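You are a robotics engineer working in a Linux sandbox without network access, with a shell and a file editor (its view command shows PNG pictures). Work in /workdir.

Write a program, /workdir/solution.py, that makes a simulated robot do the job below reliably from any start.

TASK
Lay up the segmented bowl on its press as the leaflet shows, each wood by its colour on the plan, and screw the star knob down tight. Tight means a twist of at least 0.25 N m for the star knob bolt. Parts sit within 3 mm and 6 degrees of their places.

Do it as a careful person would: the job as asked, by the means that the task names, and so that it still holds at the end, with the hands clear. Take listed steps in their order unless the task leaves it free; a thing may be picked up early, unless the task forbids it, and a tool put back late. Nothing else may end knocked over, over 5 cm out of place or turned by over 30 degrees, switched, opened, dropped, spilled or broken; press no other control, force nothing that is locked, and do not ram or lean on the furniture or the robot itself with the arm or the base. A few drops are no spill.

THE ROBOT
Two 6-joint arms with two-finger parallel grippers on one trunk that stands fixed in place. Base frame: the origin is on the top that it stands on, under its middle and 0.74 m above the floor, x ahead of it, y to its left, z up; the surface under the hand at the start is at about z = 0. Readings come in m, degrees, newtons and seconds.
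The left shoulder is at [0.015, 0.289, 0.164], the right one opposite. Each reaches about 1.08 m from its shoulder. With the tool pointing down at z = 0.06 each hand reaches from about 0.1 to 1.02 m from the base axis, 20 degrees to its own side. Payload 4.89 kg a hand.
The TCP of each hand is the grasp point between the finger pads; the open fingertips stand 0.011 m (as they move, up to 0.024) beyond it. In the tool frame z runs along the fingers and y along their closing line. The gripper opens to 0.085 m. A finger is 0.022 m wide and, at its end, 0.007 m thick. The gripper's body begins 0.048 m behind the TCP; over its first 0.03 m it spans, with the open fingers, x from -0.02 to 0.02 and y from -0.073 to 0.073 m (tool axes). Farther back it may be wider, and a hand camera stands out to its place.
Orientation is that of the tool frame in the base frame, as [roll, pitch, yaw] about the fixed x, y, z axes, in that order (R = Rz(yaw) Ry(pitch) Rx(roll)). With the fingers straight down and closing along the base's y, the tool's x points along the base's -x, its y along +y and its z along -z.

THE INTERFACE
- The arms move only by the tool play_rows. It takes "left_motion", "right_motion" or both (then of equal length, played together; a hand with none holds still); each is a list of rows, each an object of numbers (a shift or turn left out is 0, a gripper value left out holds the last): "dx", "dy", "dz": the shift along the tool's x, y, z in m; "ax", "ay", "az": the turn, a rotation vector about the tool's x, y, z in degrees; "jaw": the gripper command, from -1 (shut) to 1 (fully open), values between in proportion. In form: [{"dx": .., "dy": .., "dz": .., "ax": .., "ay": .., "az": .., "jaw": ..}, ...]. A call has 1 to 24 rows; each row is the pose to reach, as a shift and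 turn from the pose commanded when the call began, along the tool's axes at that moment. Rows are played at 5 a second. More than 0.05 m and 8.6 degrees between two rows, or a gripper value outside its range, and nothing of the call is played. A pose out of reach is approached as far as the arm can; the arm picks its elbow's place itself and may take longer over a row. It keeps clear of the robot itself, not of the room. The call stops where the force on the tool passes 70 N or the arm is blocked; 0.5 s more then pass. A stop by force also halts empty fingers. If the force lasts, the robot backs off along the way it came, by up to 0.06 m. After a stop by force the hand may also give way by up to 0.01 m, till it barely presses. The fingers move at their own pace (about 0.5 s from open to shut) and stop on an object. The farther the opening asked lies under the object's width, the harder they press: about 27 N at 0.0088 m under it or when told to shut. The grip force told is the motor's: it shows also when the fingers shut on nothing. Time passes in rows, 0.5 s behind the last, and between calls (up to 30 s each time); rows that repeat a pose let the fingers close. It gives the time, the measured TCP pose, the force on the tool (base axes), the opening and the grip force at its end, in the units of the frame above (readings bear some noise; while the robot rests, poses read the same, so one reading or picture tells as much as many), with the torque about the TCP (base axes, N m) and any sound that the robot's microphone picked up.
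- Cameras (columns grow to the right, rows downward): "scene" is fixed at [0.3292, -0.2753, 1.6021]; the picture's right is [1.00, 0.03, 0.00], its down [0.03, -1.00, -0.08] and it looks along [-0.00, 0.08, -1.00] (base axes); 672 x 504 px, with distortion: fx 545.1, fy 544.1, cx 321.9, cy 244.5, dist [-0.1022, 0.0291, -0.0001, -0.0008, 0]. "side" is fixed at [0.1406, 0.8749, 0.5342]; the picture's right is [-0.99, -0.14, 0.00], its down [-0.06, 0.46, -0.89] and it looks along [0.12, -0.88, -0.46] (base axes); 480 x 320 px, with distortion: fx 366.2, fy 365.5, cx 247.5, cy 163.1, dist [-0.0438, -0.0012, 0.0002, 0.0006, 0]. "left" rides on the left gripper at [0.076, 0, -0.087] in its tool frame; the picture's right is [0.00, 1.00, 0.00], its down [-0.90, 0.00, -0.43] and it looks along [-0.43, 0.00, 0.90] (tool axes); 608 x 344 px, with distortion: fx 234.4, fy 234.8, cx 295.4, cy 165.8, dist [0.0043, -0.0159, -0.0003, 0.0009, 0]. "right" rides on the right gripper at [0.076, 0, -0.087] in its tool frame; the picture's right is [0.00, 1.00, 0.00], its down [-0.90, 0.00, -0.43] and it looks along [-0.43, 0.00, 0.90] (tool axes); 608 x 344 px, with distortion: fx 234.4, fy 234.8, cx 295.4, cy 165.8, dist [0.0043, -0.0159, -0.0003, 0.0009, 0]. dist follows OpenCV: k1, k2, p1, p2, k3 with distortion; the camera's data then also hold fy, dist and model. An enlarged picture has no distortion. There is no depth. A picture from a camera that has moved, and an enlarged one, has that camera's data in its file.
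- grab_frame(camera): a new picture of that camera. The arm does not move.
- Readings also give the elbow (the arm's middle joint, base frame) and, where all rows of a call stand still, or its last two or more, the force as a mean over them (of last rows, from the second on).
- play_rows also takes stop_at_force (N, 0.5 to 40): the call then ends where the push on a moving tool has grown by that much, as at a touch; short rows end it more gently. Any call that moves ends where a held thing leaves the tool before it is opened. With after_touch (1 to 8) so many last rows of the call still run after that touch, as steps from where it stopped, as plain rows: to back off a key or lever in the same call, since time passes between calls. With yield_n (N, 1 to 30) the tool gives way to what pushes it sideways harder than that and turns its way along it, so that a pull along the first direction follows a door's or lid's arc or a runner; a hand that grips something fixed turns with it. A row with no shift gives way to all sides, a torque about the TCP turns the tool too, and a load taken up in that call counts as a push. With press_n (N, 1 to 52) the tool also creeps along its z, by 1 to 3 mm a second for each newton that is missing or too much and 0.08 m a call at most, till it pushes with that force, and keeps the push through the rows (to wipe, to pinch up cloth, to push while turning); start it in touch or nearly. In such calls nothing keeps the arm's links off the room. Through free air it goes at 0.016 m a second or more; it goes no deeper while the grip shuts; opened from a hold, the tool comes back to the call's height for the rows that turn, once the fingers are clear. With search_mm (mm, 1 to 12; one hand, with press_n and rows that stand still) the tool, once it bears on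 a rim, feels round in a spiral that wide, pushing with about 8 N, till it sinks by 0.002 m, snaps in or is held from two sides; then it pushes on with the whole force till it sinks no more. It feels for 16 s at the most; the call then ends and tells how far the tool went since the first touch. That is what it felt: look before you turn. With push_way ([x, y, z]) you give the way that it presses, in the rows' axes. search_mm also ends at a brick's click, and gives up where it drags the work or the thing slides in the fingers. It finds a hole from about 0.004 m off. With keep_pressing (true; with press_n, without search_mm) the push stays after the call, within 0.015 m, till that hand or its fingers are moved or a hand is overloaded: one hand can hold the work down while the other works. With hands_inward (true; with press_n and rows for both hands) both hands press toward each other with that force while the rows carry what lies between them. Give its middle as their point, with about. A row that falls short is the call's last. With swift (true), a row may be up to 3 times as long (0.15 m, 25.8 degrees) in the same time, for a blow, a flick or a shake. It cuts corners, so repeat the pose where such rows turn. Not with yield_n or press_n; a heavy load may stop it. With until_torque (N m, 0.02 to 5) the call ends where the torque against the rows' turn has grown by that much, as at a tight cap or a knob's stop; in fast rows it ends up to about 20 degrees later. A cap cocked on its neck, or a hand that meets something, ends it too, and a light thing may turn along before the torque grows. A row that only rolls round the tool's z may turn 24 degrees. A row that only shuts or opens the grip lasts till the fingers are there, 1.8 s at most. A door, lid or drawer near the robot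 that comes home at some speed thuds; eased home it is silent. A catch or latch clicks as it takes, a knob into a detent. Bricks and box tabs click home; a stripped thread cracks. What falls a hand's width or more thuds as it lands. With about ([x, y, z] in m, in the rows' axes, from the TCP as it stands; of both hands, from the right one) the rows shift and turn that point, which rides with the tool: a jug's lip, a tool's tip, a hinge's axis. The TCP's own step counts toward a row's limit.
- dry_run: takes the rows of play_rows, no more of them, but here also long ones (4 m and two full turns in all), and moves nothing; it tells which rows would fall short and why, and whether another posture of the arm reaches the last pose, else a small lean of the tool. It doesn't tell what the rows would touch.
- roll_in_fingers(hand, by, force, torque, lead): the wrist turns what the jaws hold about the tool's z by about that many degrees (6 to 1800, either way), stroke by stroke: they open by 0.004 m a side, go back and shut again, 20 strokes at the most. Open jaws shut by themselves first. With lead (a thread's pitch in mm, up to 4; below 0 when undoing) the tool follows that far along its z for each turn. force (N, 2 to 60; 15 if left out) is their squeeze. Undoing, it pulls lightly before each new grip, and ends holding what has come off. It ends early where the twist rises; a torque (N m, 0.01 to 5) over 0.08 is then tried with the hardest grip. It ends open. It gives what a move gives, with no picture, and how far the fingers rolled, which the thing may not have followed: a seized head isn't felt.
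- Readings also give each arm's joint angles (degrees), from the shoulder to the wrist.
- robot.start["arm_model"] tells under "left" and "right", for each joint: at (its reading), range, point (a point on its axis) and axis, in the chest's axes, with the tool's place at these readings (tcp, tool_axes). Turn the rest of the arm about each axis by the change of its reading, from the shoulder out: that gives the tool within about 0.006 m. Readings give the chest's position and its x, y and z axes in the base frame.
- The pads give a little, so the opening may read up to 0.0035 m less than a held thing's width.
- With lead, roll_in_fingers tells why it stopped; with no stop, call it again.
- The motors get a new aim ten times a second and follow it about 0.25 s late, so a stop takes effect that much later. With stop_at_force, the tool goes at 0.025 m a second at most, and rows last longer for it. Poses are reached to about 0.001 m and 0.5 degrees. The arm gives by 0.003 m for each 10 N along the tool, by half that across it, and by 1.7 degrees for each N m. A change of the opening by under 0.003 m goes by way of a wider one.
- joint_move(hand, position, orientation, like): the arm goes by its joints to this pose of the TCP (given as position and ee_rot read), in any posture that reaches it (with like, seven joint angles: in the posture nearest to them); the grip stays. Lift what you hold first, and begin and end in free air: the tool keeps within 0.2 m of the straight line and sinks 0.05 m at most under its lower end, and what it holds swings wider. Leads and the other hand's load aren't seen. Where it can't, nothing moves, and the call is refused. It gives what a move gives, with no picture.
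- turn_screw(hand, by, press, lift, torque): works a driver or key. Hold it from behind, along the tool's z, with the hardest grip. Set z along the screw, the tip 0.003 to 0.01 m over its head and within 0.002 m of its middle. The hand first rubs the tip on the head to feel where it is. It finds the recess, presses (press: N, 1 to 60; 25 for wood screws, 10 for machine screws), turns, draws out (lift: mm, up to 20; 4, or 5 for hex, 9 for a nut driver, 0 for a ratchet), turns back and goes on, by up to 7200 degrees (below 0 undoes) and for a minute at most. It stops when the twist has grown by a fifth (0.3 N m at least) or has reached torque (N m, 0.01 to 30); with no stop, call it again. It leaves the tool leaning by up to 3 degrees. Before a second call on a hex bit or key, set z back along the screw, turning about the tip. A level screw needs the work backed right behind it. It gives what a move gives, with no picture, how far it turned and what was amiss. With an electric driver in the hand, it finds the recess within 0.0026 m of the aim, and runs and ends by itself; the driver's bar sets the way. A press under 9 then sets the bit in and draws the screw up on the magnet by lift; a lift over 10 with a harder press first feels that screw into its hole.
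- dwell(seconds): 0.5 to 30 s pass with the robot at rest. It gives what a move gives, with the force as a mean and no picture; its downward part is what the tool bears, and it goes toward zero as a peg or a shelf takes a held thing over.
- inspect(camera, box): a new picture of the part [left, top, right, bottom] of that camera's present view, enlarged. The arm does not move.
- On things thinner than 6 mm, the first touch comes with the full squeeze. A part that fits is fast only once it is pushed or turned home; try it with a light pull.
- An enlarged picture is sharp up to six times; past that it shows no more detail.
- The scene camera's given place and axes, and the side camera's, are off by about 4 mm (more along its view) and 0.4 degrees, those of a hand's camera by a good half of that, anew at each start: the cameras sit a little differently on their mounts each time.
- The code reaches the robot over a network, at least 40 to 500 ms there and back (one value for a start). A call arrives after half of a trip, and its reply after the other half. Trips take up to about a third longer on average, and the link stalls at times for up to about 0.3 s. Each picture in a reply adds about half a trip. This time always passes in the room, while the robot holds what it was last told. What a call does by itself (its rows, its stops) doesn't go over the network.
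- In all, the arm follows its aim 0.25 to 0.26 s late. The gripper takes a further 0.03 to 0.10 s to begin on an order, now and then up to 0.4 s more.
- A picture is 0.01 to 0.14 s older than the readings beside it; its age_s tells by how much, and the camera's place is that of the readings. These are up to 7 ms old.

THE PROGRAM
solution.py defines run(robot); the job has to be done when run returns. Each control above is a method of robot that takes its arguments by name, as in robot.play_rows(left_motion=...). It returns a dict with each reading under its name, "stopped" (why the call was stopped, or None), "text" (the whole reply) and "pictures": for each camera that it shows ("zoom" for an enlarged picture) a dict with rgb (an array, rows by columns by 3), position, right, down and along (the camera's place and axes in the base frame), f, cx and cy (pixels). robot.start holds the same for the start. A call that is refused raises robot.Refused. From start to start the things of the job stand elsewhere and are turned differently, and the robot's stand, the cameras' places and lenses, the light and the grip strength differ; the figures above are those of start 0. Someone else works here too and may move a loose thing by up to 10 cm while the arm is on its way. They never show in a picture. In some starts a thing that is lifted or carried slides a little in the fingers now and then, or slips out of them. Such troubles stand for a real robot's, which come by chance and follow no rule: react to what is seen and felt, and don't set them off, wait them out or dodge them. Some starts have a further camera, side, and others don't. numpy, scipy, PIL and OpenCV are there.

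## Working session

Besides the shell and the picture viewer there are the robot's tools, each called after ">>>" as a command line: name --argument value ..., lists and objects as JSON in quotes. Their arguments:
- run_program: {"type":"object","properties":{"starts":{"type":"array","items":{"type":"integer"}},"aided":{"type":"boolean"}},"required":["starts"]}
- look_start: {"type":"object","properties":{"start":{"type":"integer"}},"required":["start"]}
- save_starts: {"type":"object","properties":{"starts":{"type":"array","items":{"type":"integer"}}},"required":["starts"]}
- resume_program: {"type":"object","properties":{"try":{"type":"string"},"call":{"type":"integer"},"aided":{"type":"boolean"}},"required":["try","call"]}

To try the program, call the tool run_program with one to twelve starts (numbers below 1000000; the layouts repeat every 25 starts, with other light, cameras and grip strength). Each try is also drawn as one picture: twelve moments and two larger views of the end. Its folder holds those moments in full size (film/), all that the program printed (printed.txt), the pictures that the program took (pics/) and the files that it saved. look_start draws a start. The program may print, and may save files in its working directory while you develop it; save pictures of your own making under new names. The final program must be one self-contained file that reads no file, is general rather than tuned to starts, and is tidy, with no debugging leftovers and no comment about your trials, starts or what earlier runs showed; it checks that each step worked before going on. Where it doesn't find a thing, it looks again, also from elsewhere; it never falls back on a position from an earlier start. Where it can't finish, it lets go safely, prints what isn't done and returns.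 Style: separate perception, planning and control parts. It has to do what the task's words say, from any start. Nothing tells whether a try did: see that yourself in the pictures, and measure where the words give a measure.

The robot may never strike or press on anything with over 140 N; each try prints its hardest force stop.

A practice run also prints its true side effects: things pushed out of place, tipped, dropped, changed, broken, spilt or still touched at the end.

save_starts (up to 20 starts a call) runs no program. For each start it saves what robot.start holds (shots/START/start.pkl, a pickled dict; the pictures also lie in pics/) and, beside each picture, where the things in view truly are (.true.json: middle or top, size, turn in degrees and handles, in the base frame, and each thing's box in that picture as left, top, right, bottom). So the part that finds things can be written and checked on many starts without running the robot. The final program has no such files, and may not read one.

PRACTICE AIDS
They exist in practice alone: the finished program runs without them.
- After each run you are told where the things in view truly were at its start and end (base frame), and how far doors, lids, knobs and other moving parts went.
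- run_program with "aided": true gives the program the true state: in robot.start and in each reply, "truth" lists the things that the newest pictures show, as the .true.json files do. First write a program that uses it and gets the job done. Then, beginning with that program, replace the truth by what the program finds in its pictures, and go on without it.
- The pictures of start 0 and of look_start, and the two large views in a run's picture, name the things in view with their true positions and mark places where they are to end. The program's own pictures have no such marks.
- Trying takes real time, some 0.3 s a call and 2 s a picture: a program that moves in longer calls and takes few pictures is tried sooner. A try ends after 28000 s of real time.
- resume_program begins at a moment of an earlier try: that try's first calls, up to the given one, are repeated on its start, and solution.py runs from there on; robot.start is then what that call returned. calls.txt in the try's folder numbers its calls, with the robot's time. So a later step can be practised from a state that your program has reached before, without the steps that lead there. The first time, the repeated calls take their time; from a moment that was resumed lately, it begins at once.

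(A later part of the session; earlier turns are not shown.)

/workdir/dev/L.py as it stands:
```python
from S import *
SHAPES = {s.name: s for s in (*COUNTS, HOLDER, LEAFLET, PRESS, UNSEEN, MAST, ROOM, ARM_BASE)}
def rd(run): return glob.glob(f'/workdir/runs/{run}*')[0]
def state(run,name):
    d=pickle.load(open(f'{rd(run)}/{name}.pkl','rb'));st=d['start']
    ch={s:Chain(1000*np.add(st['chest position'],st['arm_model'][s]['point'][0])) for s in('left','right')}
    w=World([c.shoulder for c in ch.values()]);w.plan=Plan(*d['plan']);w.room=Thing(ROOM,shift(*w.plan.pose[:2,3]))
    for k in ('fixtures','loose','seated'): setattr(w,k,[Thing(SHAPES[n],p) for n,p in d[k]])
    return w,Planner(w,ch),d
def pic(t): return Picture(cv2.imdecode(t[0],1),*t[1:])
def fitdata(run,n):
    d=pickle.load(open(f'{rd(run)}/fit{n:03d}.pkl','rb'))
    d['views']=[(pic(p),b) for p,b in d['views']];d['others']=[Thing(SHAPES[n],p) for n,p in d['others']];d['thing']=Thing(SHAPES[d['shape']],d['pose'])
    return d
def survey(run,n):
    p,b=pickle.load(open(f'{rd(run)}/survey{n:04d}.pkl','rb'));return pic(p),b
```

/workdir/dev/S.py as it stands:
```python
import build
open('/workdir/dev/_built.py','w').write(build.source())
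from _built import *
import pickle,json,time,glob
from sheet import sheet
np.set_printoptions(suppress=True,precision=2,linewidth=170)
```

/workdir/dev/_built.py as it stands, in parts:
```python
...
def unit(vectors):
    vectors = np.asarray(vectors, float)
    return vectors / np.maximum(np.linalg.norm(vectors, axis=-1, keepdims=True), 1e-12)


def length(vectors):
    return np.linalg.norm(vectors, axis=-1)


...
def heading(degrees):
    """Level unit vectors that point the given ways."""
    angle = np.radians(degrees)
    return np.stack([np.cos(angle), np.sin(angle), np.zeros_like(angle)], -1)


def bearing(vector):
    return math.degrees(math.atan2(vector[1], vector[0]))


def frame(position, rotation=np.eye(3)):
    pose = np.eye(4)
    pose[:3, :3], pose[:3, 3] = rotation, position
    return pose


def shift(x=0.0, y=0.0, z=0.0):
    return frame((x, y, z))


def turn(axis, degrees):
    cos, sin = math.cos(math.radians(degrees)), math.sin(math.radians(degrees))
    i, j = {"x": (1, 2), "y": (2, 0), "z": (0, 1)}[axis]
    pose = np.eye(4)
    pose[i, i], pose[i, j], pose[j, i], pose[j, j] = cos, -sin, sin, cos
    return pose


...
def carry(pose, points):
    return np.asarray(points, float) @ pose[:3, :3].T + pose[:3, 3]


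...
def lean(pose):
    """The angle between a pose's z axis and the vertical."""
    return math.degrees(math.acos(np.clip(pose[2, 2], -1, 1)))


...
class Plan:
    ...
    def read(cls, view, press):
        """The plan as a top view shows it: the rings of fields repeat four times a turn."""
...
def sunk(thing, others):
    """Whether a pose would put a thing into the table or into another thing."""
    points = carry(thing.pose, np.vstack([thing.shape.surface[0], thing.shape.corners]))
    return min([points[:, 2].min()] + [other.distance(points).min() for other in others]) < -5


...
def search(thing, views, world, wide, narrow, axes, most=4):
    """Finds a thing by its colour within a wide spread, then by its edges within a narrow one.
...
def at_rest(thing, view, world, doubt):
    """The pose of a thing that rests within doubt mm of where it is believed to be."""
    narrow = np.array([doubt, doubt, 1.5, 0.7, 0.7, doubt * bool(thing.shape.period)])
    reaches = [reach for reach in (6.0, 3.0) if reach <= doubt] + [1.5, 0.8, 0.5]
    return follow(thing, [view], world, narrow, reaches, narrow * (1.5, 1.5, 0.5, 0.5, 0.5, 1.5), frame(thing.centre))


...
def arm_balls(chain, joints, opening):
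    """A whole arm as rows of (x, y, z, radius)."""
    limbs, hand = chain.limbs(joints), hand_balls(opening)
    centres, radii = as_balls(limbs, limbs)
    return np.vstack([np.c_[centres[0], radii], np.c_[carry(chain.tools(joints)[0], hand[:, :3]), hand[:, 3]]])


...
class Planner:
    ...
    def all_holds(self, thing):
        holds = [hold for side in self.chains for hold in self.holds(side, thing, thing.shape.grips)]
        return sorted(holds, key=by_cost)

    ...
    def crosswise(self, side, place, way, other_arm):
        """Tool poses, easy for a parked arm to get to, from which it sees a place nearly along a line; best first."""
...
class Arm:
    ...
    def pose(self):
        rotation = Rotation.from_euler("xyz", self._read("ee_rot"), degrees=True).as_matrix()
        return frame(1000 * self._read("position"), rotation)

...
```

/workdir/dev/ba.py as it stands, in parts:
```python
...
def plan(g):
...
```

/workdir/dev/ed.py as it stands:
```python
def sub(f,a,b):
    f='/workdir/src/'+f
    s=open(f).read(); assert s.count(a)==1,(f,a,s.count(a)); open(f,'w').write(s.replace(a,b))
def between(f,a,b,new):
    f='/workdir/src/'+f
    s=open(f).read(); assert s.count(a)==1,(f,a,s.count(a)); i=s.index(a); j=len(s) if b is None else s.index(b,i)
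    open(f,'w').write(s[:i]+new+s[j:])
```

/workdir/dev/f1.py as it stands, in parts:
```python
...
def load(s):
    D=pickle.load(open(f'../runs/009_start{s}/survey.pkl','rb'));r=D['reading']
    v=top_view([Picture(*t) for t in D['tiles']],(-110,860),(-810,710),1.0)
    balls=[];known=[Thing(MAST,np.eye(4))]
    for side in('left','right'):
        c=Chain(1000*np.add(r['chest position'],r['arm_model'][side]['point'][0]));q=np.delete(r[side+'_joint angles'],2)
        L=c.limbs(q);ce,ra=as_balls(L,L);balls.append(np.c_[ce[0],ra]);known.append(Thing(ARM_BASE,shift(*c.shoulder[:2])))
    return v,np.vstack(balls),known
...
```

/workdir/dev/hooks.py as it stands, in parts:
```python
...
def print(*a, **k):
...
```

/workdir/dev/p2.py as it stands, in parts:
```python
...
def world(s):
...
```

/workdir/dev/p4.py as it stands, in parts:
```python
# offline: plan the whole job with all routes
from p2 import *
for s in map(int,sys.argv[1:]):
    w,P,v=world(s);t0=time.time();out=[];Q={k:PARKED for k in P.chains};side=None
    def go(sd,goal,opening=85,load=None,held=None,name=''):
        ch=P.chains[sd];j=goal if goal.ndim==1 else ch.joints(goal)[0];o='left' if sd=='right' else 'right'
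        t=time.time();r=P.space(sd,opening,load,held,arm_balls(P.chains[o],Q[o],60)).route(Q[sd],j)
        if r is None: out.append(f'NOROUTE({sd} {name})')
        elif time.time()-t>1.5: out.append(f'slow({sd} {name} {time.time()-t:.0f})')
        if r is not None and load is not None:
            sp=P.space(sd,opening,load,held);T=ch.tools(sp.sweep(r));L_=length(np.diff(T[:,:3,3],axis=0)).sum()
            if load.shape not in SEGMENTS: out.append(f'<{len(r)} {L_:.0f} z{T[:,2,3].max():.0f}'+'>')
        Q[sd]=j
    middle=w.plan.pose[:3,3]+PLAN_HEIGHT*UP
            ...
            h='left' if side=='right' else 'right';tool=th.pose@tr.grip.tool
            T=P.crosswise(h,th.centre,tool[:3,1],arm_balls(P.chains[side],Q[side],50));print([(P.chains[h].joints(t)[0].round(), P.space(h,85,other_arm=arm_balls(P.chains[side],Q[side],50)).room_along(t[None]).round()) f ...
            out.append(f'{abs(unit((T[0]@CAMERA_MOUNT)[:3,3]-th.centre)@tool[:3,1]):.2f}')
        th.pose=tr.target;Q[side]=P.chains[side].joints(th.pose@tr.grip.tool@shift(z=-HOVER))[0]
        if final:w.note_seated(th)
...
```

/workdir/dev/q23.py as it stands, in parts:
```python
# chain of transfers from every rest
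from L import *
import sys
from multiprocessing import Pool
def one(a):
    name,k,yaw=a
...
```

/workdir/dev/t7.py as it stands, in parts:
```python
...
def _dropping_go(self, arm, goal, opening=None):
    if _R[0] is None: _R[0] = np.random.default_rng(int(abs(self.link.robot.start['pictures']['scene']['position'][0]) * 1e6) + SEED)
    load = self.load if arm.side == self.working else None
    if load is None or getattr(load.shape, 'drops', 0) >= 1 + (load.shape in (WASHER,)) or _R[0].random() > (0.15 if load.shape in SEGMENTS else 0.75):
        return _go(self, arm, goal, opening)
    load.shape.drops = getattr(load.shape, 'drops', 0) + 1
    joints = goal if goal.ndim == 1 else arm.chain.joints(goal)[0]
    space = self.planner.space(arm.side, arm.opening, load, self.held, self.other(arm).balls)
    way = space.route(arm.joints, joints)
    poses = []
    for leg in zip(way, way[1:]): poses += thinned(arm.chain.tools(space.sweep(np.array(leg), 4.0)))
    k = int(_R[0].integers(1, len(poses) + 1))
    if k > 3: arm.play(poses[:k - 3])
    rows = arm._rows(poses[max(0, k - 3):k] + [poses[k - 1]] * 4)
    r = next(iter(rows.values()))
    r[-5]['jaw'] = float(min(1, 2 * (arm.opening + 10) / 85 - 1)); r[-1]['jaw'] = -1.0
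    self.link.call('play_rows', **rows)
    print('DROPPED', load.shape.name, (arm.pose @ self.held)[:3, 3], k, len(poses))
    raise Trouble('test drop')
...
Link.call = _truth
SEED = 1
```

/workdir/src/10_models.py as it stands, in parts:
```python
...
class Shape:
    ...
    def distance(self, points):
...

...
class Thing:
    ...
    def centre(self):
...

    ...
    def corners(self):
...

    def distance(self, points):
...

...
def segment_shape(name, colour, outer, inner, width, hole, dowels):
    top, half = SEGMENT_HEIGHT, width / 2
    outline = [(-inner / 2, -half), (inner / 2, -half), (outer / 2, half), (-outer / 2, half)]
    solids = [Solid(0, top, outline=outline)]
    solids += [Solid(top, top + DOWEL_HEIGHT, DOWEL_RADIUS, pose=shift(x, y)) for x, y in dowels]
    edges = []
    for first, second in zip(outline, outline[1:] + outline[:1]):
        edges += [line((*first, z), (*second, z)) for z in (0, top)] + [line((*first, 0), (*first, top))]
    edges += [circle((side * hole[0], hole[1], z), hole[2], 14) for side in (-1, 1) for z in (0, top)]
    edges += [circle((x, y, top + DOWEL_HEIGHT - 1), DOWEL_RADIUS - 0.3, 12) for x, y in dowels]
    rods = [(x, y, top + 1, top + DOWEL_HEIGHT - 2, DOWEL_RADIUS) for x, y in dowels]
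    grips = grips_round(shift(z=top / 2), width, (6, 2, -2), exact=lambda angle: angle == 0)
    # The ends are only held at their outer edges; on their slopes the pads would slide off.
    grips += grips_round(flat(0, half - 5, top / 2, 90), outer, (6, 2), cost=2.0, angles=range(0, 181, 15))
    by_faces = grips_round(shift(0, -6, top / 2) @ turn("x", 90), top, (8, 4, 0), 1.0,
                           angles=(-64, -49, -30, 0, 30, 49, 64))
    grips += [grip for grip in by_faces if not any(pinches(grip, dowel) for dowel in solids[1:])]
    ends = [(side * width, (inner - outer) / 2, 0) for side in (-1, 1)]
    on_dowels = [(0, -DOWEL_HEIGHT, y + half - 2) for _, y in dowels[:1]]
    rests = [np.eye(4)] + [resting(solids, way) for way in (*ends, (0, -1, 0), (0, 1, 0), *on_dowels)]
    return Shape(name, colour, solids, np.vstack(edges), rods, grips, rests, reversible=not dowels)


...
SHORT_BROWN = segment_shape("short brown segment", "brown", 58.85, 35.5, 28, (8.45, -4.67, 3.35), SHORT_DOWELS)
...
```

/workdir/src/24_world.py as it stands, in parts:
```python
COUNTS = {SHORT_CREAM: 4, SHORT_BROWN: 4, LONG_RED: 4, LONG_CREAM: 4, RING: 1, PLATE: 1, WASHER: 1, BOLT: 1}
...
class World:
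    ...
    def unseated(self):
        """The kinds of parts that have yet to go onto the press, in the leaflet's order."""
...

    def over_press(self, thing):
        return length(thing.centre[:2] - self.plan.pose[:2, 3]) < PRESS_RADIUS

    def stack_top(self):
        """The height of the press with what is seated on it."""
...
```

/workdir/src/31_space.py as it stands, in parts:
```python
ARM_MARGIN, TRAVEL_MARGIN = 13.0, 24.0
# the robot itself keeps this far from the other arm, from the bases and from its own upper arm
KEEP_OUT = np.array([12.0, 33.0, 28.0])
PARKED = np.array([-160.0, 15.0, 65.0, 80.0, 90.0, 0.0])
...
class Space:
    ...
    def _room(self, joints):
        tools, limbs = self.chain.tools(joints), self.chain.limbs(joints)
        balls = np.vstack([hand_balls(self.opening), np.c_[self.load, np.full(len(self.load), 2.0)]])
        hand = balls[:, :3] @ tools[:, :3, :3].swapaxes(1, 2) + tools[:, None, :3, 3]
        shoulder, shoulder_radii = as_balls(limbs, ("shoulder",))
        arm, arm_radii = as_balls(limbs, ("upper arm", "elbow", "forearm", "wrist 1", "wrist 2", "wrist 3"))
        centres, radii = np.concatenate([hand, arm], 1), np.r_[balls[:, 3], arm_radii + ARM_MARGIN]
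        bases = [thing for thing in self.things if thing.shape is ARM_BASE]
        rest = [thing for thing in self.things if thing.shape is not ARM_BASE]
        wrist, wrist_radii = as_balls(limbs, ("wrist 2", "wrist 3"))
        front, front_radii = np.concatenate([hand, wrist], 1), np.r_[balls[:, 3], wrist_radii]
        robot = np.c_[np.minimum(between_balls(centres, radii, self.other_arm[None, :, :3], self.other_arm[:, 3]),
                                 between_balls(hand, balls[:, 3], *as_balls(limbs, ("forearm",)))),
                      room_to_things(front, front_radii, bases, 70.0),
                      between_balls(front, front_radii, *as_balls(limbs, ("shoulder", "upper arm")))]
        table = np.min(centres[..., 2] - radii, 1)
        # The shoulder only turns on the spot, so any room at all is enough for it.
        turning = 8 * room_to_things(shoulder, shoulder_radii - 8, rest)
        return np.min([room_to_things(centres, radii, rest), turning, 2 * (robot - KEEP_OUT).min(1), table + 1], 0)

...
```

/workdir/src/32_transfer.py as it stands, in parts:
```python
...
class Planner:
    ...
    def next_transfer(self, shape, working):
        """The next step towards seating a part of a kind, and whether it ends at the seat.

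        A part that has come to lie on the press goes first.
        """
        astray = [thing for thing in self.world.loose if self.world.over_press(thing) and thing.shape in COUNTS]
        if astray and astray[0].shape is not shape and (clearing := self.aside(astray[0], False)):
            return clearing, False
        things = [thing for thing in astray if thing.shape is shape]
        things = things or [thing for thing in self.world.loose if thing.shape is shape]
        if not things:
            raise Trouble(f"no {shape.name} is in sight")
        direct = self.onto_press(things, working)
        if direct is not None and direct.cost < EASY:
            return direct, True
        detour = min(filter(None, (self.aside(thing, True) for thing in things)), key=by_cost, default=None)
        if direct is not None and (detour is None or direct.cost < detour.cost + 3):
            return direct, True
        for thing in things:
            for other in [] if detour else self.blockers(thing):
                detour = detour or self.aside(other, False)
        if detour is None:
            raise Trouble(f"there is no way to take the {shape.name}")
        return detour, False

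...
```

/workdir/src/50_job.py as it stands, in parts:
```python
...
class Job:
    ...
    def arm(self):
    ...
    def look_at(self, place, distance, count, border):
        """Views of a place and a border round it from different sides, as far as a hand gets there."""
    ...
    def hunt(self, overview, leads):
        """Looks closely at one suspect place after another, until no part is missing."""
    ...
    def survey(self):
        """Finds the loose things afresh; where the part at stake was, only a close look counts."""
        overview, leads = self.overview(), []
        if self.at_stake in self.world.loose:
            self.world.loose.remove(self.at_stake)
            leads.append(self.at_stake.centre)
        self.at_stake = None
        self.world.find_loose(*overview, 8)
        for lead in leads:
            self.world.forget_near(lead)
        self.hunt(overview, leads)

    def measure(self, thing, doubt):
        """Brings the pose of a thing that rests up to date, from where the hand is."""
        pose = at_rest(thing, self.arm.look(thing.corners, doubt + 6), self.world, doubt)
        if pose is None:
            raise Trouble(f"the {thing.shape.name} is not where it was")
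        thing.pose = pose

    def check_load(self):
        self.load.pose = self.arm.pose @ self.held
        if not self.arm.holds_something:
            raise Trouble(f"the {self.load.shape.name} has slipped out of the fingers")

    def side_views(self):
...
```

```bash
cd /workdir/dev; python - <<'EOF'
s=open('p4.py').read()
s=s.replace("from p2 import *\nfor s in map(int,sys.argv[1:]):\n    w,P,v=world(s)","from L import *\nimport sys\nfor s in sys.argv[1:]:\n    w,P,v=state(s,sorted(glob.glob(rd(s)+'/state0*'))[0][-13:-4])")
a=s.index("            T=P.crosswise");b=s.index("        th.pose=tr.target;Q")
s=s[:a]+"""            t1=time.time();T=list(itertools.islice(P.crosswise(h,th.centre,tool[:3,1],arm_balls(P.chains[side],Q[side],50)),1))
            out.append(f'side {abs(unit((T[0]@CAMERA_MOUNT)[:3,3]-th.centre)@tool[:3,1]):.2f} {time.time()-t1:.0f}s' if T else 'NOSIDE')
"""+s[b:]
s=s.replace("            if load.shape not in SEGMENTS: out.append(f'<{len(r)} {L_:.0f} z{T[:,2,3].max():.0f}'+'>')\n","")
open('p5.py','w').write(s)
EOF
ls ../runs | grep -E "^0(16|19|21|23)" | tr '\n' ' '; (OMP_NUM_THREADS=1 python p5.py 023_start51 023_start53 023_start56 023_start58 023_start60 023_start61 021_start40 021_start30 019_start2 019_start4 > o1.txt 2>&1 &) ; OMP_NUM_THREADS=1 python p5.py 023_start63 023_start64 023_start66 023_start67 023_start68 023_start69 021_start37 019_start9 016_start7 016_start0 > o2.txt 2>&1; sleep 20; cat o1.txt o2.txt | sed 's/_start/ /; s/ segment//g'
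```

```text
016_start0 016_start15 016_start5 016_start7 019_start15 019_start2 019_start4 019_start9 021_start28 021_start30 021_start36 021_start37 021_start40 021_start44 023_start51 023_start53 023_start56 023_start58 023_start60 023_start61 023_start63 023_start64 023_start66 023_start67 023_start68 023_start69 023 51 21 [] r3 r4 r4 r5[short cream w28] r5 r4 r4 r4 r5 r4 r4 r4 r5 r4 r4 l4 l4 l6 l4 l6 l5 side 0.86 0s
023 53 24 [] l3 l4 l4 r5[short cream w28] r5 r4 r4 r4 r4 r4 r6 r6 r4 r4 r4 r4 r5 r6 r4 r6 r5 side 0.89 0s
023 56 24 [] l3 l4 l5 r4 r4 r4 r4 r4 r4 r4 r4 r5 r4 r4 r4 r5 r6 r3 r9 r7 side 0.88 0s
023 58 31 [] l3 l4 l4 r4 r4 r4 r4 r5 r4 r4 r4 r4 r4 r4 r4 r5 r6 r4 r6 r5 side 0.78 1s
023 60 30 [] r3 r4 r4 r5[short cream w28] r5 r4 r4 r4 r5 r3 r4 r4 r5 r4 r4 r4 l4 l6 l3 l6 l7 side 0.89 0s
023 61 37 [] r3 r3 r3 l5[short cream w28] r5 r4 r4 r4 r6[short brown w59] r4 r3 r3 r4 l4 l3 l4 l4 l4 l6 l3 l6 l5 side 0.77 3s
021 40 46 [] l3 l4 l7 r7[short cream w28] r4 r4 r4 r4 r5 r4 r4 r4 r5 r4 r4 r4 r5 r6 r3 l9[washer w32] l9 l8[star knob bolt w10] r5 side 0.89 0s
021 30 41 [] r4 r4 r4 r4[short cream w28] r4 r4 r4 r4 r4 r3 r4 r4 l4 l4 l4 l4 l4 l6 l4 l6 r12[star knob bolt w10] r6 side 0.89 0s
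019 2 14 [] r3 r4 r4 r5[short cream w28] r5 r4 r4 r4 there is no way to take the short brown
019 4 37 [] r3 r4 r4 r5[short cream w28] r5 r4 r4 r4 r5[short brown w28] r5 r3 r4 r4 r5 r4 r4 r4 l4 l6 l4 l6 l6 side 0.89 0s
023 63 25 [] r3 r4 r4 r4 r4 r4 r4 l4 l3 l4 l4 l4 l4 l4 l4 l4 l6 l3 l6 l6 side 0.86 0s
023 64 26 [] r3 r4 r4 r5 r4 r4 r4 r5 r4 r5 r6 r4 r4 r4 r4 l4 l6 l5 l6 l5 side 0.89 0s
023 66 29 [] r3 r4 r4 r4 r4 r4 r4 r4 r3 r4 r4 r4 r4 r4 r4 l4 l6 l4 l6 l5 side 0.89 0s
023 67 30 [] r3 r4 r4 r4 r4 r4 r4 r4 r3 r4 r4 r5 r4 r4 r4 r5 r6 r3 r9 r5 side 0.78 1s
023 68 68 [] r3 r4 r4 l9[short cream w28] slow(left hover 19) slow(left carry 23) l4 l4 l4 l4 r4 r4 r4 r4 r4 r4 r4 r4 l4 l6 l4 l6 l5 side 0.86 0s
023 69 31 [] r3 r3 r8 r4[short cream w28] r4 r4 r4 r4 l5 l3 l3 l4 l4 l4 l4 l4 l4 l6 l4 l6 l9 side 0.88 0s
021 37 32 [] r3 r4 r4 r4 r4 r4 r4 r5 r4 r4 r4 r7 r4 r4 r4 l4 l6 r3 r6 l7 side 0.89 0s
019 9 35 [] r3 r4 r4 r4 r4 r4 r6 r5[short brown w28] r5 r4 r4 r4 l4 l4 l4 l6 l4 l6 l3 l6 l7 slow(left carry 2) side 0.88 0s
016 7 43 [] l4 l4 r4[short cream w28] r4 r5[short cream w28] r5 r4 r4 r4 r6 r4 r4 r4 l4 l4 l4 l4 l4 l6 l6 l6 l6 side 0.89 0s
016 0 31 [] r3 r4 r4 r6[short cream w59] r4 r4 r4 r4 r4 r4 r4 r4 r4 r4 r4 r4 r5 r6 r4 r6 r5 side 0.86 0s
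```

```bash
cd /workdir/dev; cat > q25.py <<'EOF'
from L import *
import re,os
for r in sorted(glob.glob('/workdir/runs/0[12]*_start*')):
    name=os.path.basename(r)
    if name<'016' or not glob.glob(r+'/state0*'): continue
    try: w,P,d=state(name,sorted(glob.glob(r+'/state0*'))[0][-13:-4])
    except Exception as e: continue
    L=open(r+'/log.txt').read().split('\n')
    for i,l in enumerate(L):
        if l.startswith('== ') and i+3<len(L) and ' fit' in L[i+1] and ' fit' in L[i+2] and 'REJ' not in L[i+2]:
            n=int(re.search(r'fit(\d+)',L[i+2])[1]);f=pickle.load(open(f'{r}/fit{n:03d}.pkl','rb'));b=f['views'][0][1]
            z=unit(b[-5,:3]-b[-4,:3]);c=b[:,:3]+32*z
            for base in w.robot[1:]:
                dd=base.distance(c)-b[:,3];k=dd.argmin()
                if dd[k]<42: print(name,l[3:30],'left' if base.pose[1,3]>0 else 'right','d',dd[k].round(),'ball',k-len(b),b[k,3],'z',c[k,2].round(),'body',dd[-5:].round(),'axis',np.hypot(*(c[-5,:2]-base.pose[:2,3])).round(),'SHORT' if 'fell short' in L[i+3] else '')
EOF
OMP_NUM_THREADS=1 python q25.py
```

```text
016_start0 short cream segment right T left d 8.0 ball -36 13.0 z 92.0 body [31. 38. 99. 87. 39.] axis 138.0 SHORT
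016_start0 short cream segment right T left d 9.0 ball -13 13.0 z 92.0 body [32. 39. 32. 41. 80.] axis 139.0 SHORT
016_start0 short cream segment right F left d 22.0 ball -38 11.0 z 67.0 body [ 49.  63. 120. 107.  55.] axis 157.0 SHORT
016_start0 short cream segment right F left d 22.0 ball -15 11.0 z 67.0 body [49. 63. 39. 51. 99.] axis 158.0 SHORT
016_start0 short cream segment right F left d 32.0 ball -15 11.0 z 65.0 body [ 65.  84.  50.  70. 117.] axis 178.0 
016_start7 short cream segment right T left d 21.0 ball -36 13.0 z 93.0 body [ 34.  41. 115.  99.  31.] axis 141.0 SHORT
016_start7 short cream segment right F left d 35.0 ball -38 11.0 z 68.0 body [ 57.  72. 138. 123.  54.] axis 166.0 
018_start1 short cream segment right F left d 31.0 ball -16 11.0 z 67.0 body [ 57.  71. 129. 116.  61.] axis 166.0 
019_start2 short brown segment right F left d 32.0 ball -27 3.5 z 18.0 body [ 42.  61. 132. 114.  32.] axis 153.0 
019_start4 short cream segment right T left d 26.0 ball -1 17.0 z 136.0 body [ 43.  50. 138. 118.  26.] axis 149.0 
019_start9 short brown segment right T left d 31.0 ball -12 19.0 z 113.0 body [ 57.  66. 116. 106.  69.] axis 166.0 
021_start28 short cream segment right T left d 31.0 ball -12 19.0 z 117.0 body [ 59.  67. 111. 104.  77.] axis 167.0 
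021_start37 star knob bolt left True [  right d 30.0 ball -12 19.0 z 114.0 body [ 38.  43. 123. 103.  33.] axis 152.0 
021_start40 short cream segment right F left d 25.0 ball -12 19.0 z 113.0 body [ 54.  66. 103.  96.  76.] axis 163.0 
021_start44 short cream segment right T left d 33.0 ball -14 13.0 z 91.0 body [ 47.  56. 126. 110.  44.] axis 156.0 
021_start44 short cream segment right T left d 25.0 ball -1 17.0 z 136.0 body [ 40.  46. 132. 113.  25.] axis 146.0 
022_start16 short cream segment right T left d 37.0 ball -1 17.0 z 135.0 body [ 50.  57. 141. 122.  37.] axis 157.0 
022_start18 short cream segment right F left d 30.0 ball -49 3.5 z 19.0 body [ 44.  62. 132. 115.  35.] axis 155.0 
023_start51 short cream segment right F left d 31.0 ball -16 11.0 z 68.0 body [ 57.  71. 128. 116.  61.] axis 166.0 
023_start53 short cream segment right T left d 31.0 ball -12 19.0 z 118.0 body [ 59.  67. 111. 104.  76.] axis 167.0 
023_start58 short brown segment right T left d 36.0 ball -12 19.0 z 113.0 body [65. 75. 95. 95. 96.] axis 175.0 
023_start61 short cream segment right F left d 27.0 ball -14 13.0 z 95.0 body [ 54.  67. 118. 107.  64.] axis 163.0 SHORT
023_start61 short cream segment right F left d 34.0 ball -16 11.0 z 64.0 body [ 66.  83. 133. 123.  74.] axis 179.0 
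023_start61 short brown segment right F left d 42.0 ball -27 3.5 z 18.0 body [ 54.  71. 144. 126.  43.] axis 166.0 
023_start66 short cream segment right T left d 39.0 ball -1 17.0 z 137.0 body [ 51.  58. 141. 123.  39.] axis 158.0 
023_start68 short cream segment right F left d 25.0 ball -37 11.0 z 64.0 body [ 58.  76.  46.  64. 108.] axis 170.0 SHORT
023_start68 short cream segment right F left d 25.0 ball -16 11.0 z 64.0 body [ 57.  76. 128. 117.  64.] axis 170.0 SHORT
023_start68 short cream segment right F left d 29.0 ball -49 3.5 z 19.0 body [ 41.  60. 130. 113.  33.] axis 153.0 
023_start69 short cream segment right T left d 34.0 ball -14 13.0 z 92.0 body [ 49.  57. 128. 112.  46.] axis 157.0 
023_start69 short cream segment right T left d 24.0 ball -1 17.0 z 136.0 body [ 39.  45. 131. 113.  24.] axis 145.0 
```

```bash
cd /workdir/dev; cat > e.py <<'EOF'
from ed import *
sub('31_space.py','''# the robot itself keeps this far from the other arm, from the bases and from its own upper arm
KEEP_OUT = np.array([12.0, 33.0, 28.0])''','''# the robot itself keeps about this far from the other arm, from the bases and from its own upper arm
KEEP_OUT = np.array([12.0, 29.0, 28.0])''')
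sub('31_space.py','''        table = np.min(''','''        # Those limits are only roughly known, so a pose just within them counts as tight, not as barred.
        spare = (robot - KEEP_OUT).min(1)
        spare = np.maximum(2 * spare, 2 + 0.2 * spare)
        table = np.min(''')
sub('31_space.py','turning, 2 * (robot - KEEP_OUT).min(1), table + 1]','turning, spare, table + 1]')
EOF
python e.py; (OMP_NUM_THREADS=1 python p5.py 023_start51 023_start53 023_start61 021_start40 019_start2 019_start4 > o1.txt 2>&1 &) ; OMP_NUM_THREADS=1 python p5.py 023_start68 023_start69 019_start9 016_start7 016_start0 021_start37 > o2.txt 2>&1; sleep 15; cat o1.txt o2.txt | sed 's/_start/ /; s/ segment//g'
```

```text
023 51 33 [] r3 r4 r4 r5[short cream w28] r5 r4 r4 r4 r5 r4 r4 r4 r5 r4 r4 l4 l4 l6 l4 l6 l5 side 0.86 0s
023 53 32 [] l3 l4 l4 r4 r4 r4 r4 r4 r4 r6 r6 r4 r4 r4 r4 r5 r6 r4 r6 r5 side 0.89 0s
023 61 38 [] r3 r3 r3 l6[short cream w28] l6 l4 l4 r4 r6[short brown w59] r4 r3 r3 r4 l4 l3 l4 l4 l4 l6 l3 l6 l5 side 0.77 3s
021 40 44 [] l3 l4 l7 r5[short cream w28] r4 r4 r4 r4 r5 r4 r4 r4 r5 r4 r4 r4 r5 r6 r3 l11 l8[star knob bolt w10] r5 side 0.89 0s
019 2 13 [] r3 r4 r4 r5[short cream w28] r5 r4 r4 r4 there is no way to take the short brown
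019 4 30 [] r3 r4 r4 r8 r4 r4 r4 r5[short brown w28] r5 r3 r4 r4 r5 r4 r4 r4 l4 l6 l4 l6 l6 side 0.89 0s
023 68 55 [] r3 r4 r4 l6[short cream w28] slow(left carry 21) l4 l4 l4 l4 r4 r4 r4 r4 r4 r4 r4 r4 l4 l6 l4 l6 l5 side 0.86 0s
023 69 30 [] r3 r3 r4 r4[short cream w28] r4 r4 r4 r4 l5 l3 l3 l4 l4 l4 l4 l4 l4 l6 l4 l6 l9 side 0.88 0s
019 9 28 [] r3 r4 r4 r4 r4 r4 r6 r7 r4 r4 r4 l4 l4 l4 l6 l4 l6 l3 l6 l7 slow(left carry 2) side 0.88 0s
016 7 44 [] l4 l4 r4[short cream w28] r4 r5[short cream w28] r5 r4 r4 r4 r6 r4 r4 r4 l4 l4 l4 l4 l4 l6 l6 l6 l6 side 0.89 0s
016 0 31 [] r3 r4 r4 r5[short cream w28] r4 r4 r4 r4 r4 r4 r4 r4 r4 r4 r4 r4 r5 r6 r4 r6 r5 side 0.86 0s
021 37 28 [] r3 r4 r4 r4 r4 r4 r4 r5 r4 r4 r4 r7 r4 r4 r4 l4 l6 r3 r6 l7 side 0.89 0s
```

```bash
cd /workdir/dev; cat > e.py <<'EOF'
from ed import *
sub('10_models.py','angles=range(0, 181, 15))','angles=range(-60, 241, 15))')
EOF
python e.py; (OMP_NUM_THREADS=1 python p5.py 019_start2 023_start68 > o1.txt 2>&1 &) ; OMP_NUM_THREADS=1 python q23.py | grep rest4 | cut -c1-200; cat o1.txt | sed 's/_start/ /; s/ segment//g'; cat > q26.py <<'EOF'
from L import *
w,P,d=state('019_start2',sorted(glob.glob(rd('019_start2')+'/state0*'))[0][-13:-4])
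for t in w.loose:
    if t.shape is SHORT_BROWN: print(t.centre,bearing(t.pose[:2,0]),[(h.side[0],h.grip.width,round(lean(t.pose@h.grip.tool@DOWN)),round(h.cost,1)) for h in P.all_holds(t)][:8])
print([c.shoulder for c in P.chains.values()])
EOF
python q26.py
```

```text
short cream segment rest4 yaw0 9s: l w22 c12 tilt49>64 rest[1] | r w28 c7 tilt63>30 rest[0] | r w28 c4 tilt0>0 rest[0]
short cream segment rest4 yaw135 15s: r w22 c7 tilt0>0 rest[4] | l w22 c8 tilt49>64 rest[2] | l w28 c7 tilt37>60 rest[0] | r w28 c4 tilt0>0 rest[0]
short cream segment rest4 yaw250 20s: r w22 c8 tilt0>0 rest[4] | l w22 c8 tilt49>64 rest[1] | r w28 c6 tilt49>45 rest[0] | r w28 c4 tilt0>0 rest[0]
long red segment rest4 yaw0 8s: l w22 c12 tilt49>63 rest[1] | l w30 c6 tilt49>45 rest[0] | r w30 c4 tilt0>0 rest[0]
long red segment rest4 yaw135 14s: r w22 c7 tilt0>0 rest[4] | l w22 c8 tilt49>63 rest[2] | l w30 c7 tilt37>60 rest[0] | l w30 c4 tilt0>0 rest[0]
long red segment rest4 yaw250 9s: l w22 c7 tilt49>63 rest[1] | r w30 c6 tilt49>45 rest[0] | r w30 c4 tilt0>0 rest[0]
long cream segment rest4 yaw0 7s: l w22 c11 tilt49>63 rest[1] | l w30 c7 tilt37>60 rest[0] | r w30 c4 tilt0>0 rest[0]
long cream segment rest4 yaw135 16s: r w22 c7 tilt0>0 rest[4] | l w22 c7 tilt49>63 rest[2] | l w30 c6 tilt49>45 rest[0] | l w30 c4 tilt0>0 rest[0]
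long cream segment rest4 yaw250 14s: r w22 c7 tilt0>0 rest[4] | l w22 c7 tilt64>48 rest[1] | l w30 c7 tilt37>60 rest[0] | r w30 c4 tilt0>0 rest[0]
019 2 66 [] r3 r4 r4 r5[short cream w28] r5 r4 r4 r4 r8[short brown w59] r5 r3 r4 r4 r5 r4 r4 r4 r5 r6 r4 r6 r8 side 0.89 0s
[313.64 169.89  15.5 ] -86.0 [('r', 28, 0, np.float64(2.3)), ('r', 28, 0, np.float64(2.3)), ('l', 28, 0, np.float64(2.3)), ('l', 28, 0, np.float64(2.3)), ('l', 28, 0, np.float64(2.4)), ('l', 28, 0, np.float64(2.4)), ('r', 28, 0, np.float64(2.4)), ('r', 28, 0, np.float64(2.4))]
[250.26 201.44  15.5 ] 56.0 [('r', 28, 0, np.float64(2.3)), ('l', 28, 0, np.float64(2.3)), ('l', 28, 0, np.float64(2.3)), ('r', 28, 0, np.float64(2.4)), ('l', 28, 0, np.float64(2.4)), ('l', 28, 0, np.float64(2.4)), ('r', 28, 0, np.float64(2.5)), ('l', 28, 0, np.float64(2.5))]
[361.01 240.22  15.5 ] -91.99999999999999 [('l', 28, 0, np.float64(2.3)), ('l', 28, 0, np.float64(2.3)), ('r', 28, 0, np.float64(2.3)), ('r', 28, 0, np.float64(2.3)), ('l', 28, 0, np.float64(2.4)), ('l', 28, 0, np.float64(2.4)), ('r', 28, 0, np.float64(2.4)), ('r', 28, 0, np.float64(2.4))]
[185.63 386.34  15.5 ] 58.00000000000001 [('r', 58.85, 30, np.float64(5.8)), ('l', 58.85, 30, np.float64(5.8)), ('l', 58.85, 45, np.float64(6.1)), ('l', 58.85, 45, np.float64(6.1)), ('r', 58.85, 45, np.float64(6.1)), ('r', 58.85, 45, np.float64(6.1)), ('r', 58.85, 15, np.float64(6.9)), ('l', 58.85, 30, np.float64(7.0))]
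[array([ 60.1, 420. , 163.9]), array([  60.1, -420. ,  163.9])]
```

```bash
cd /workdir/dev; cat > q27.py <<'EOF'
from L import *
import os
seen={}
for r in sorted(glob.glob('/workdir/runs/0[12]*_start*'))[::-1]:
    name=os.path.basename(r);s=int(name.split('start')[1])%25
    if s in seen or name<'016' or not glob.glob(r+'/state0*'): continue
    w,P,d=state(name,sorted(glob.glob(r+'/state0*'))[0][-13:-4]);seen[s]=name
    D=sorted((round(length(t.centre[:2]-b.pose[:2,3])),t.shape.name.replace(' segment','')) for t in w.loose for b in w.robot[1:])[:2]
    M=sorted((round(length(t.centre[:2])),t.shape.name.replace(' segment','')) for t in w.loose)[:1]
    print(s,name,w.robot[1].pose[:2,3].round(),D,M)
EOF
python q27.py | sort -n
```

```text
0 016_start0 [ 60. 420.] [(141, 'short cream'), (176, 'star knob bolt')] [(179, 'short cream')]
1 023_start51 [ 60. 420.] [(145, 'short cream'), (224, 'short brown')] [(167, 'washer')]
2 020_start2 [ 60. 420.] [(313, 'bolt holder'), (638, 'star knob bolt')] [(414, 'bolt holder')]
3 023_start53 [ 60. 420.] [(168, 'short cream'), (227, 'short brown')] [(129, 'washer')]
4 019_start4 [ 60. 420.] [(149, 'short cream'), (196, 'pressure plate')] [(130, 'short cream')]
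5 021_start30 [ 60. 420.] [(180, 'short brown'), (192, 'short cream')] [(105, 'short cream')]
6 023_start56 [ 60. 420.] [(188, 'washer'), (237, 'short cream')] [(173, 'short cream')]
7 016_start7 [ 60. 420.] [(139, 'short cream'), (142, 'short cream')] [(129, 'washer')]
8 023_start58 [ 60. 420.] [(175, 'short brown'), (218, 'pressure plate')] [(199, 'short cream')]
9 019_start9 [ 60. 420.] [(165, 'short brown'), (196, 'washer')] [(176, 'short cream')]
10 023_start60 [ 60. 420.] [(139, 'short cream'), (150, 'star knob bolt')] [(163, 'short cream')]
11 023_start61 [ 60. 420.] [(130, 'short brown'), (191, 'short cream')] [(182, 'star knob bolt')]
12 021_start37 [ 60. 420.] [(181, 'short brown'), (201, 'short cream')] [(221, 'star knob bolt')]
13 023_start63 [ 60. 420.] [(186, 'short cream'), (187, 'short cream')] [(198, 'short cream')]
14 023_start64 [ 60. 420.] [(172, 'short cream'), (215, 'pressure plate')] [(139, 'short cream')]
15 021_start40 [ 60. 420.] [(149, 'washer'), (157, 'short cream')] [(114, 'short cream')]
16 023_start66 [ 60. 420.] [(159, 'short cream'), (227, 'short brown')] [(193, 'star knob bolt')]
17 023_start67 [ 60. 420.] [(196, 'short cream'), (221, 'washer')] [(196, 'star knob bolt')]
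18 023_start68 [ 60. 420.] [(133, 'short cream'), (200, 'washer')] [(144, 'short cream')]
19 023_start69 [ 60. 420.] [(144, 'short cream'), (157, 'short cream')] [(152, 'short cream')]
```

```bash
cd /workdir/dev; cat > q28.py <<'EOF'
from L import *
import sys
from multiprocessing import Pool
def one(a):
    name,centre,dist,bears=a
    w,P,d=state('023_start56',sorted(glob.glob(rd('023_start56')+'/state*'))[0][-13:-4]);sh=SHAPES[name]
    t=[t for t in w.loose if t.shape is sh][0];w.loose=[t];out=[]
    for b in bears:
        s=''
        for yaw in (range(0,360,30) if sh.period else (0,)):
            t.pose=frame((*centre,0)+dist*heading(b))@turn('z',b+yaw)@shift(*-carry(sh.rests[0],sh.heart)[:2])@sh.rests[0]
            if sunk(t,w.robot) or min(o.distance(carry(t.pose,sh.skin)).min() for o in w.robot)<15: s+='x';continue
            H=P.all_holds(t);s+='.' if not H else str(min(9,int(H[0].cost)))
        out.append(f'{b}:{s}')
    return f'{name} {centre} d{dist} '+' '.join(out)
if __name__=='__main__':
    J=[(SHORT_CREAM.name,(60,420),d,(-120,-90,-45,0,45)) for d in (115,130,145)]+[(WASHER.name,(60,-420),d,range(-60,121,20)) for d in (115,130,145)]+[(SHORT_CREAM.name,(0,0),d,(-70,-35,0,35,70)) for d in (90,105)]+[(WASHER.name,(0,0),d,range(-80,81,20)) for d in (90,105,130)]
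    for s in Pool(2).imap(one,J): print(s,flush=True)
EOF
OMP_NUM_THREADS=1 python q28.py
```

```text
short cream segment (60, 420) d115 -120:xx.7.xx.7576 -90:xx.7.xx67576 -45:xx.7.xx67576 0:xx.7.xx67576 45:xxx7xxx.75.6
short cream segment (60, 420) d130 -120:224542224442 -90:224542224442 -45:224542224442 0:238542234442 45:3.8543385543
short cream segment (60, 420) d145 -120:223432223432 -90:223432223432 -45:223432223432 0:234432234432 45:375533365533
washer (60, -420) d115 -60:5 -40:5 -20:5 0:5 20:5 40:5 60:5 80:5 100:5 120:5
washer (60, -420) d130 -60:5 -40:5 -20:5 0:4 20:4 40:4 60:4 80:4 100:4 120:4
washer (60, -420) d145 -60:5 -40:5 -20:4 0:4 20:4 40:4 60:4 80:4 100:4 120:4
short cream segment (0, 0) d90 -70:xxx3xxx23322 -35:xxx4xxx33422 0:xxx4xxx33433 35:xxx4xxx22433 70:xxx3xxx22332
short cream segment (0, 0) d105 -70:222222222222 -35:233322233322 0:223332223332 35:222333222333 70:222222222222
washer (0, 0) d90 -80:2 -60:4 -40:4 -20:5 0:4 20:5 40:4 60:4 80:2
washer (0, 0) d105 -80:2 -60:2 -40:3 -20:4 0:4 20:4 40:3 60:2 80:2
washer (0, 0) d130 -80:2 -60:2 -40:2 -20:2 0:3 20:2 40:2 60:2 80:2
```

```bash
cd /workdir/dev; cat > e.py <<'EOF'
from ed import *
sub('50_job.py','''        self.hunt(overview, leads)

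    def measure(''','''        self.hunt(overview, leads)
        if any(map(self.world.over_press, leads)) and self.world.seated and self.world.unseated():
            self.check_still_seated(self.world.seated[-1], overview)

    def check_still_seated(self, thing, overview):
        """Looks whether a part has been knocked off its seat, and if so, where it is now."""
        views = list(self.look_at(thing.centre, 70 + thing.shape.reach, 2, thing.shape.reach + 15))
        if views and all(at_rest(thing, view, self.world, 3.0) is None for view in views):
            self.world.seated.remove(thing)
            self.hunt(overview, [thing.centre])

    def measure(''')
sub('24_world.py','''    def over_press(self, thing):
        return length(thing.centre[:2] - self.plan.pose[:2, 3]) < PRESS_RADIUS''','''    def over_press(self, place):
        return length(place[:2] - self.plan.pose[:2, 3]) < PRESS_RADIUS''')
sub('32_transfer.py','''        astray = [thing for thing in self.world.loose if self.world.over_press(thing) and thing.shape in COUNTS]''','''        astray = [thing for thing in self.world.loose if self.world.over_press(thing.centre) and thing.shape in COUNTS]''')
sub('50_job.py','''        self.load.pose = self.arm.pose @ self.held
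        return max(0.0, self.world.stack_top() + 12 - self.load.corners[:, 2].min()) * self.world.over_press(self.load)''','''        self.load.pose = self.arm.pose @ self.held
        if not self.world.over_press(self.load.centre):
            return 0.0
        return max(0.0, self.world.stack_top() + 12 - self.load.corners[:, 2].min())''')
EOF
python e.py; grep -n over_press ../src/*; sed -i 's/^SEED = 1/SEED = 2\nLIMIT = 3000/' t7.py; sed -i 's/(0.15 if load.shape in SEGMENTS else 0.75)/(0.08 if load.shape in SEGMENTS else 0.45)/; s/>= 1 + (load.shape in (WASHER,))/>= 1/' t7.py; python build.py hooks.py t7.py; python -c "import ast;ast.parse(open('/workdir/solution.py').read())"
```

```text
../src/24_world.py:50:    def over_press(self, place):
../src/32_transfer.py:169:        astray = [thing for thing in self.world.loose if self.world.over_press(thing.centre) and thing.shape in COUNTS]
../src/50_job.py:165:        if any(map(self.world.over_press, leads)) and self.world.seated and self.world.unseated():
../src/50_job.py:231:        if not self.world.over_press(self.load.centre):
```

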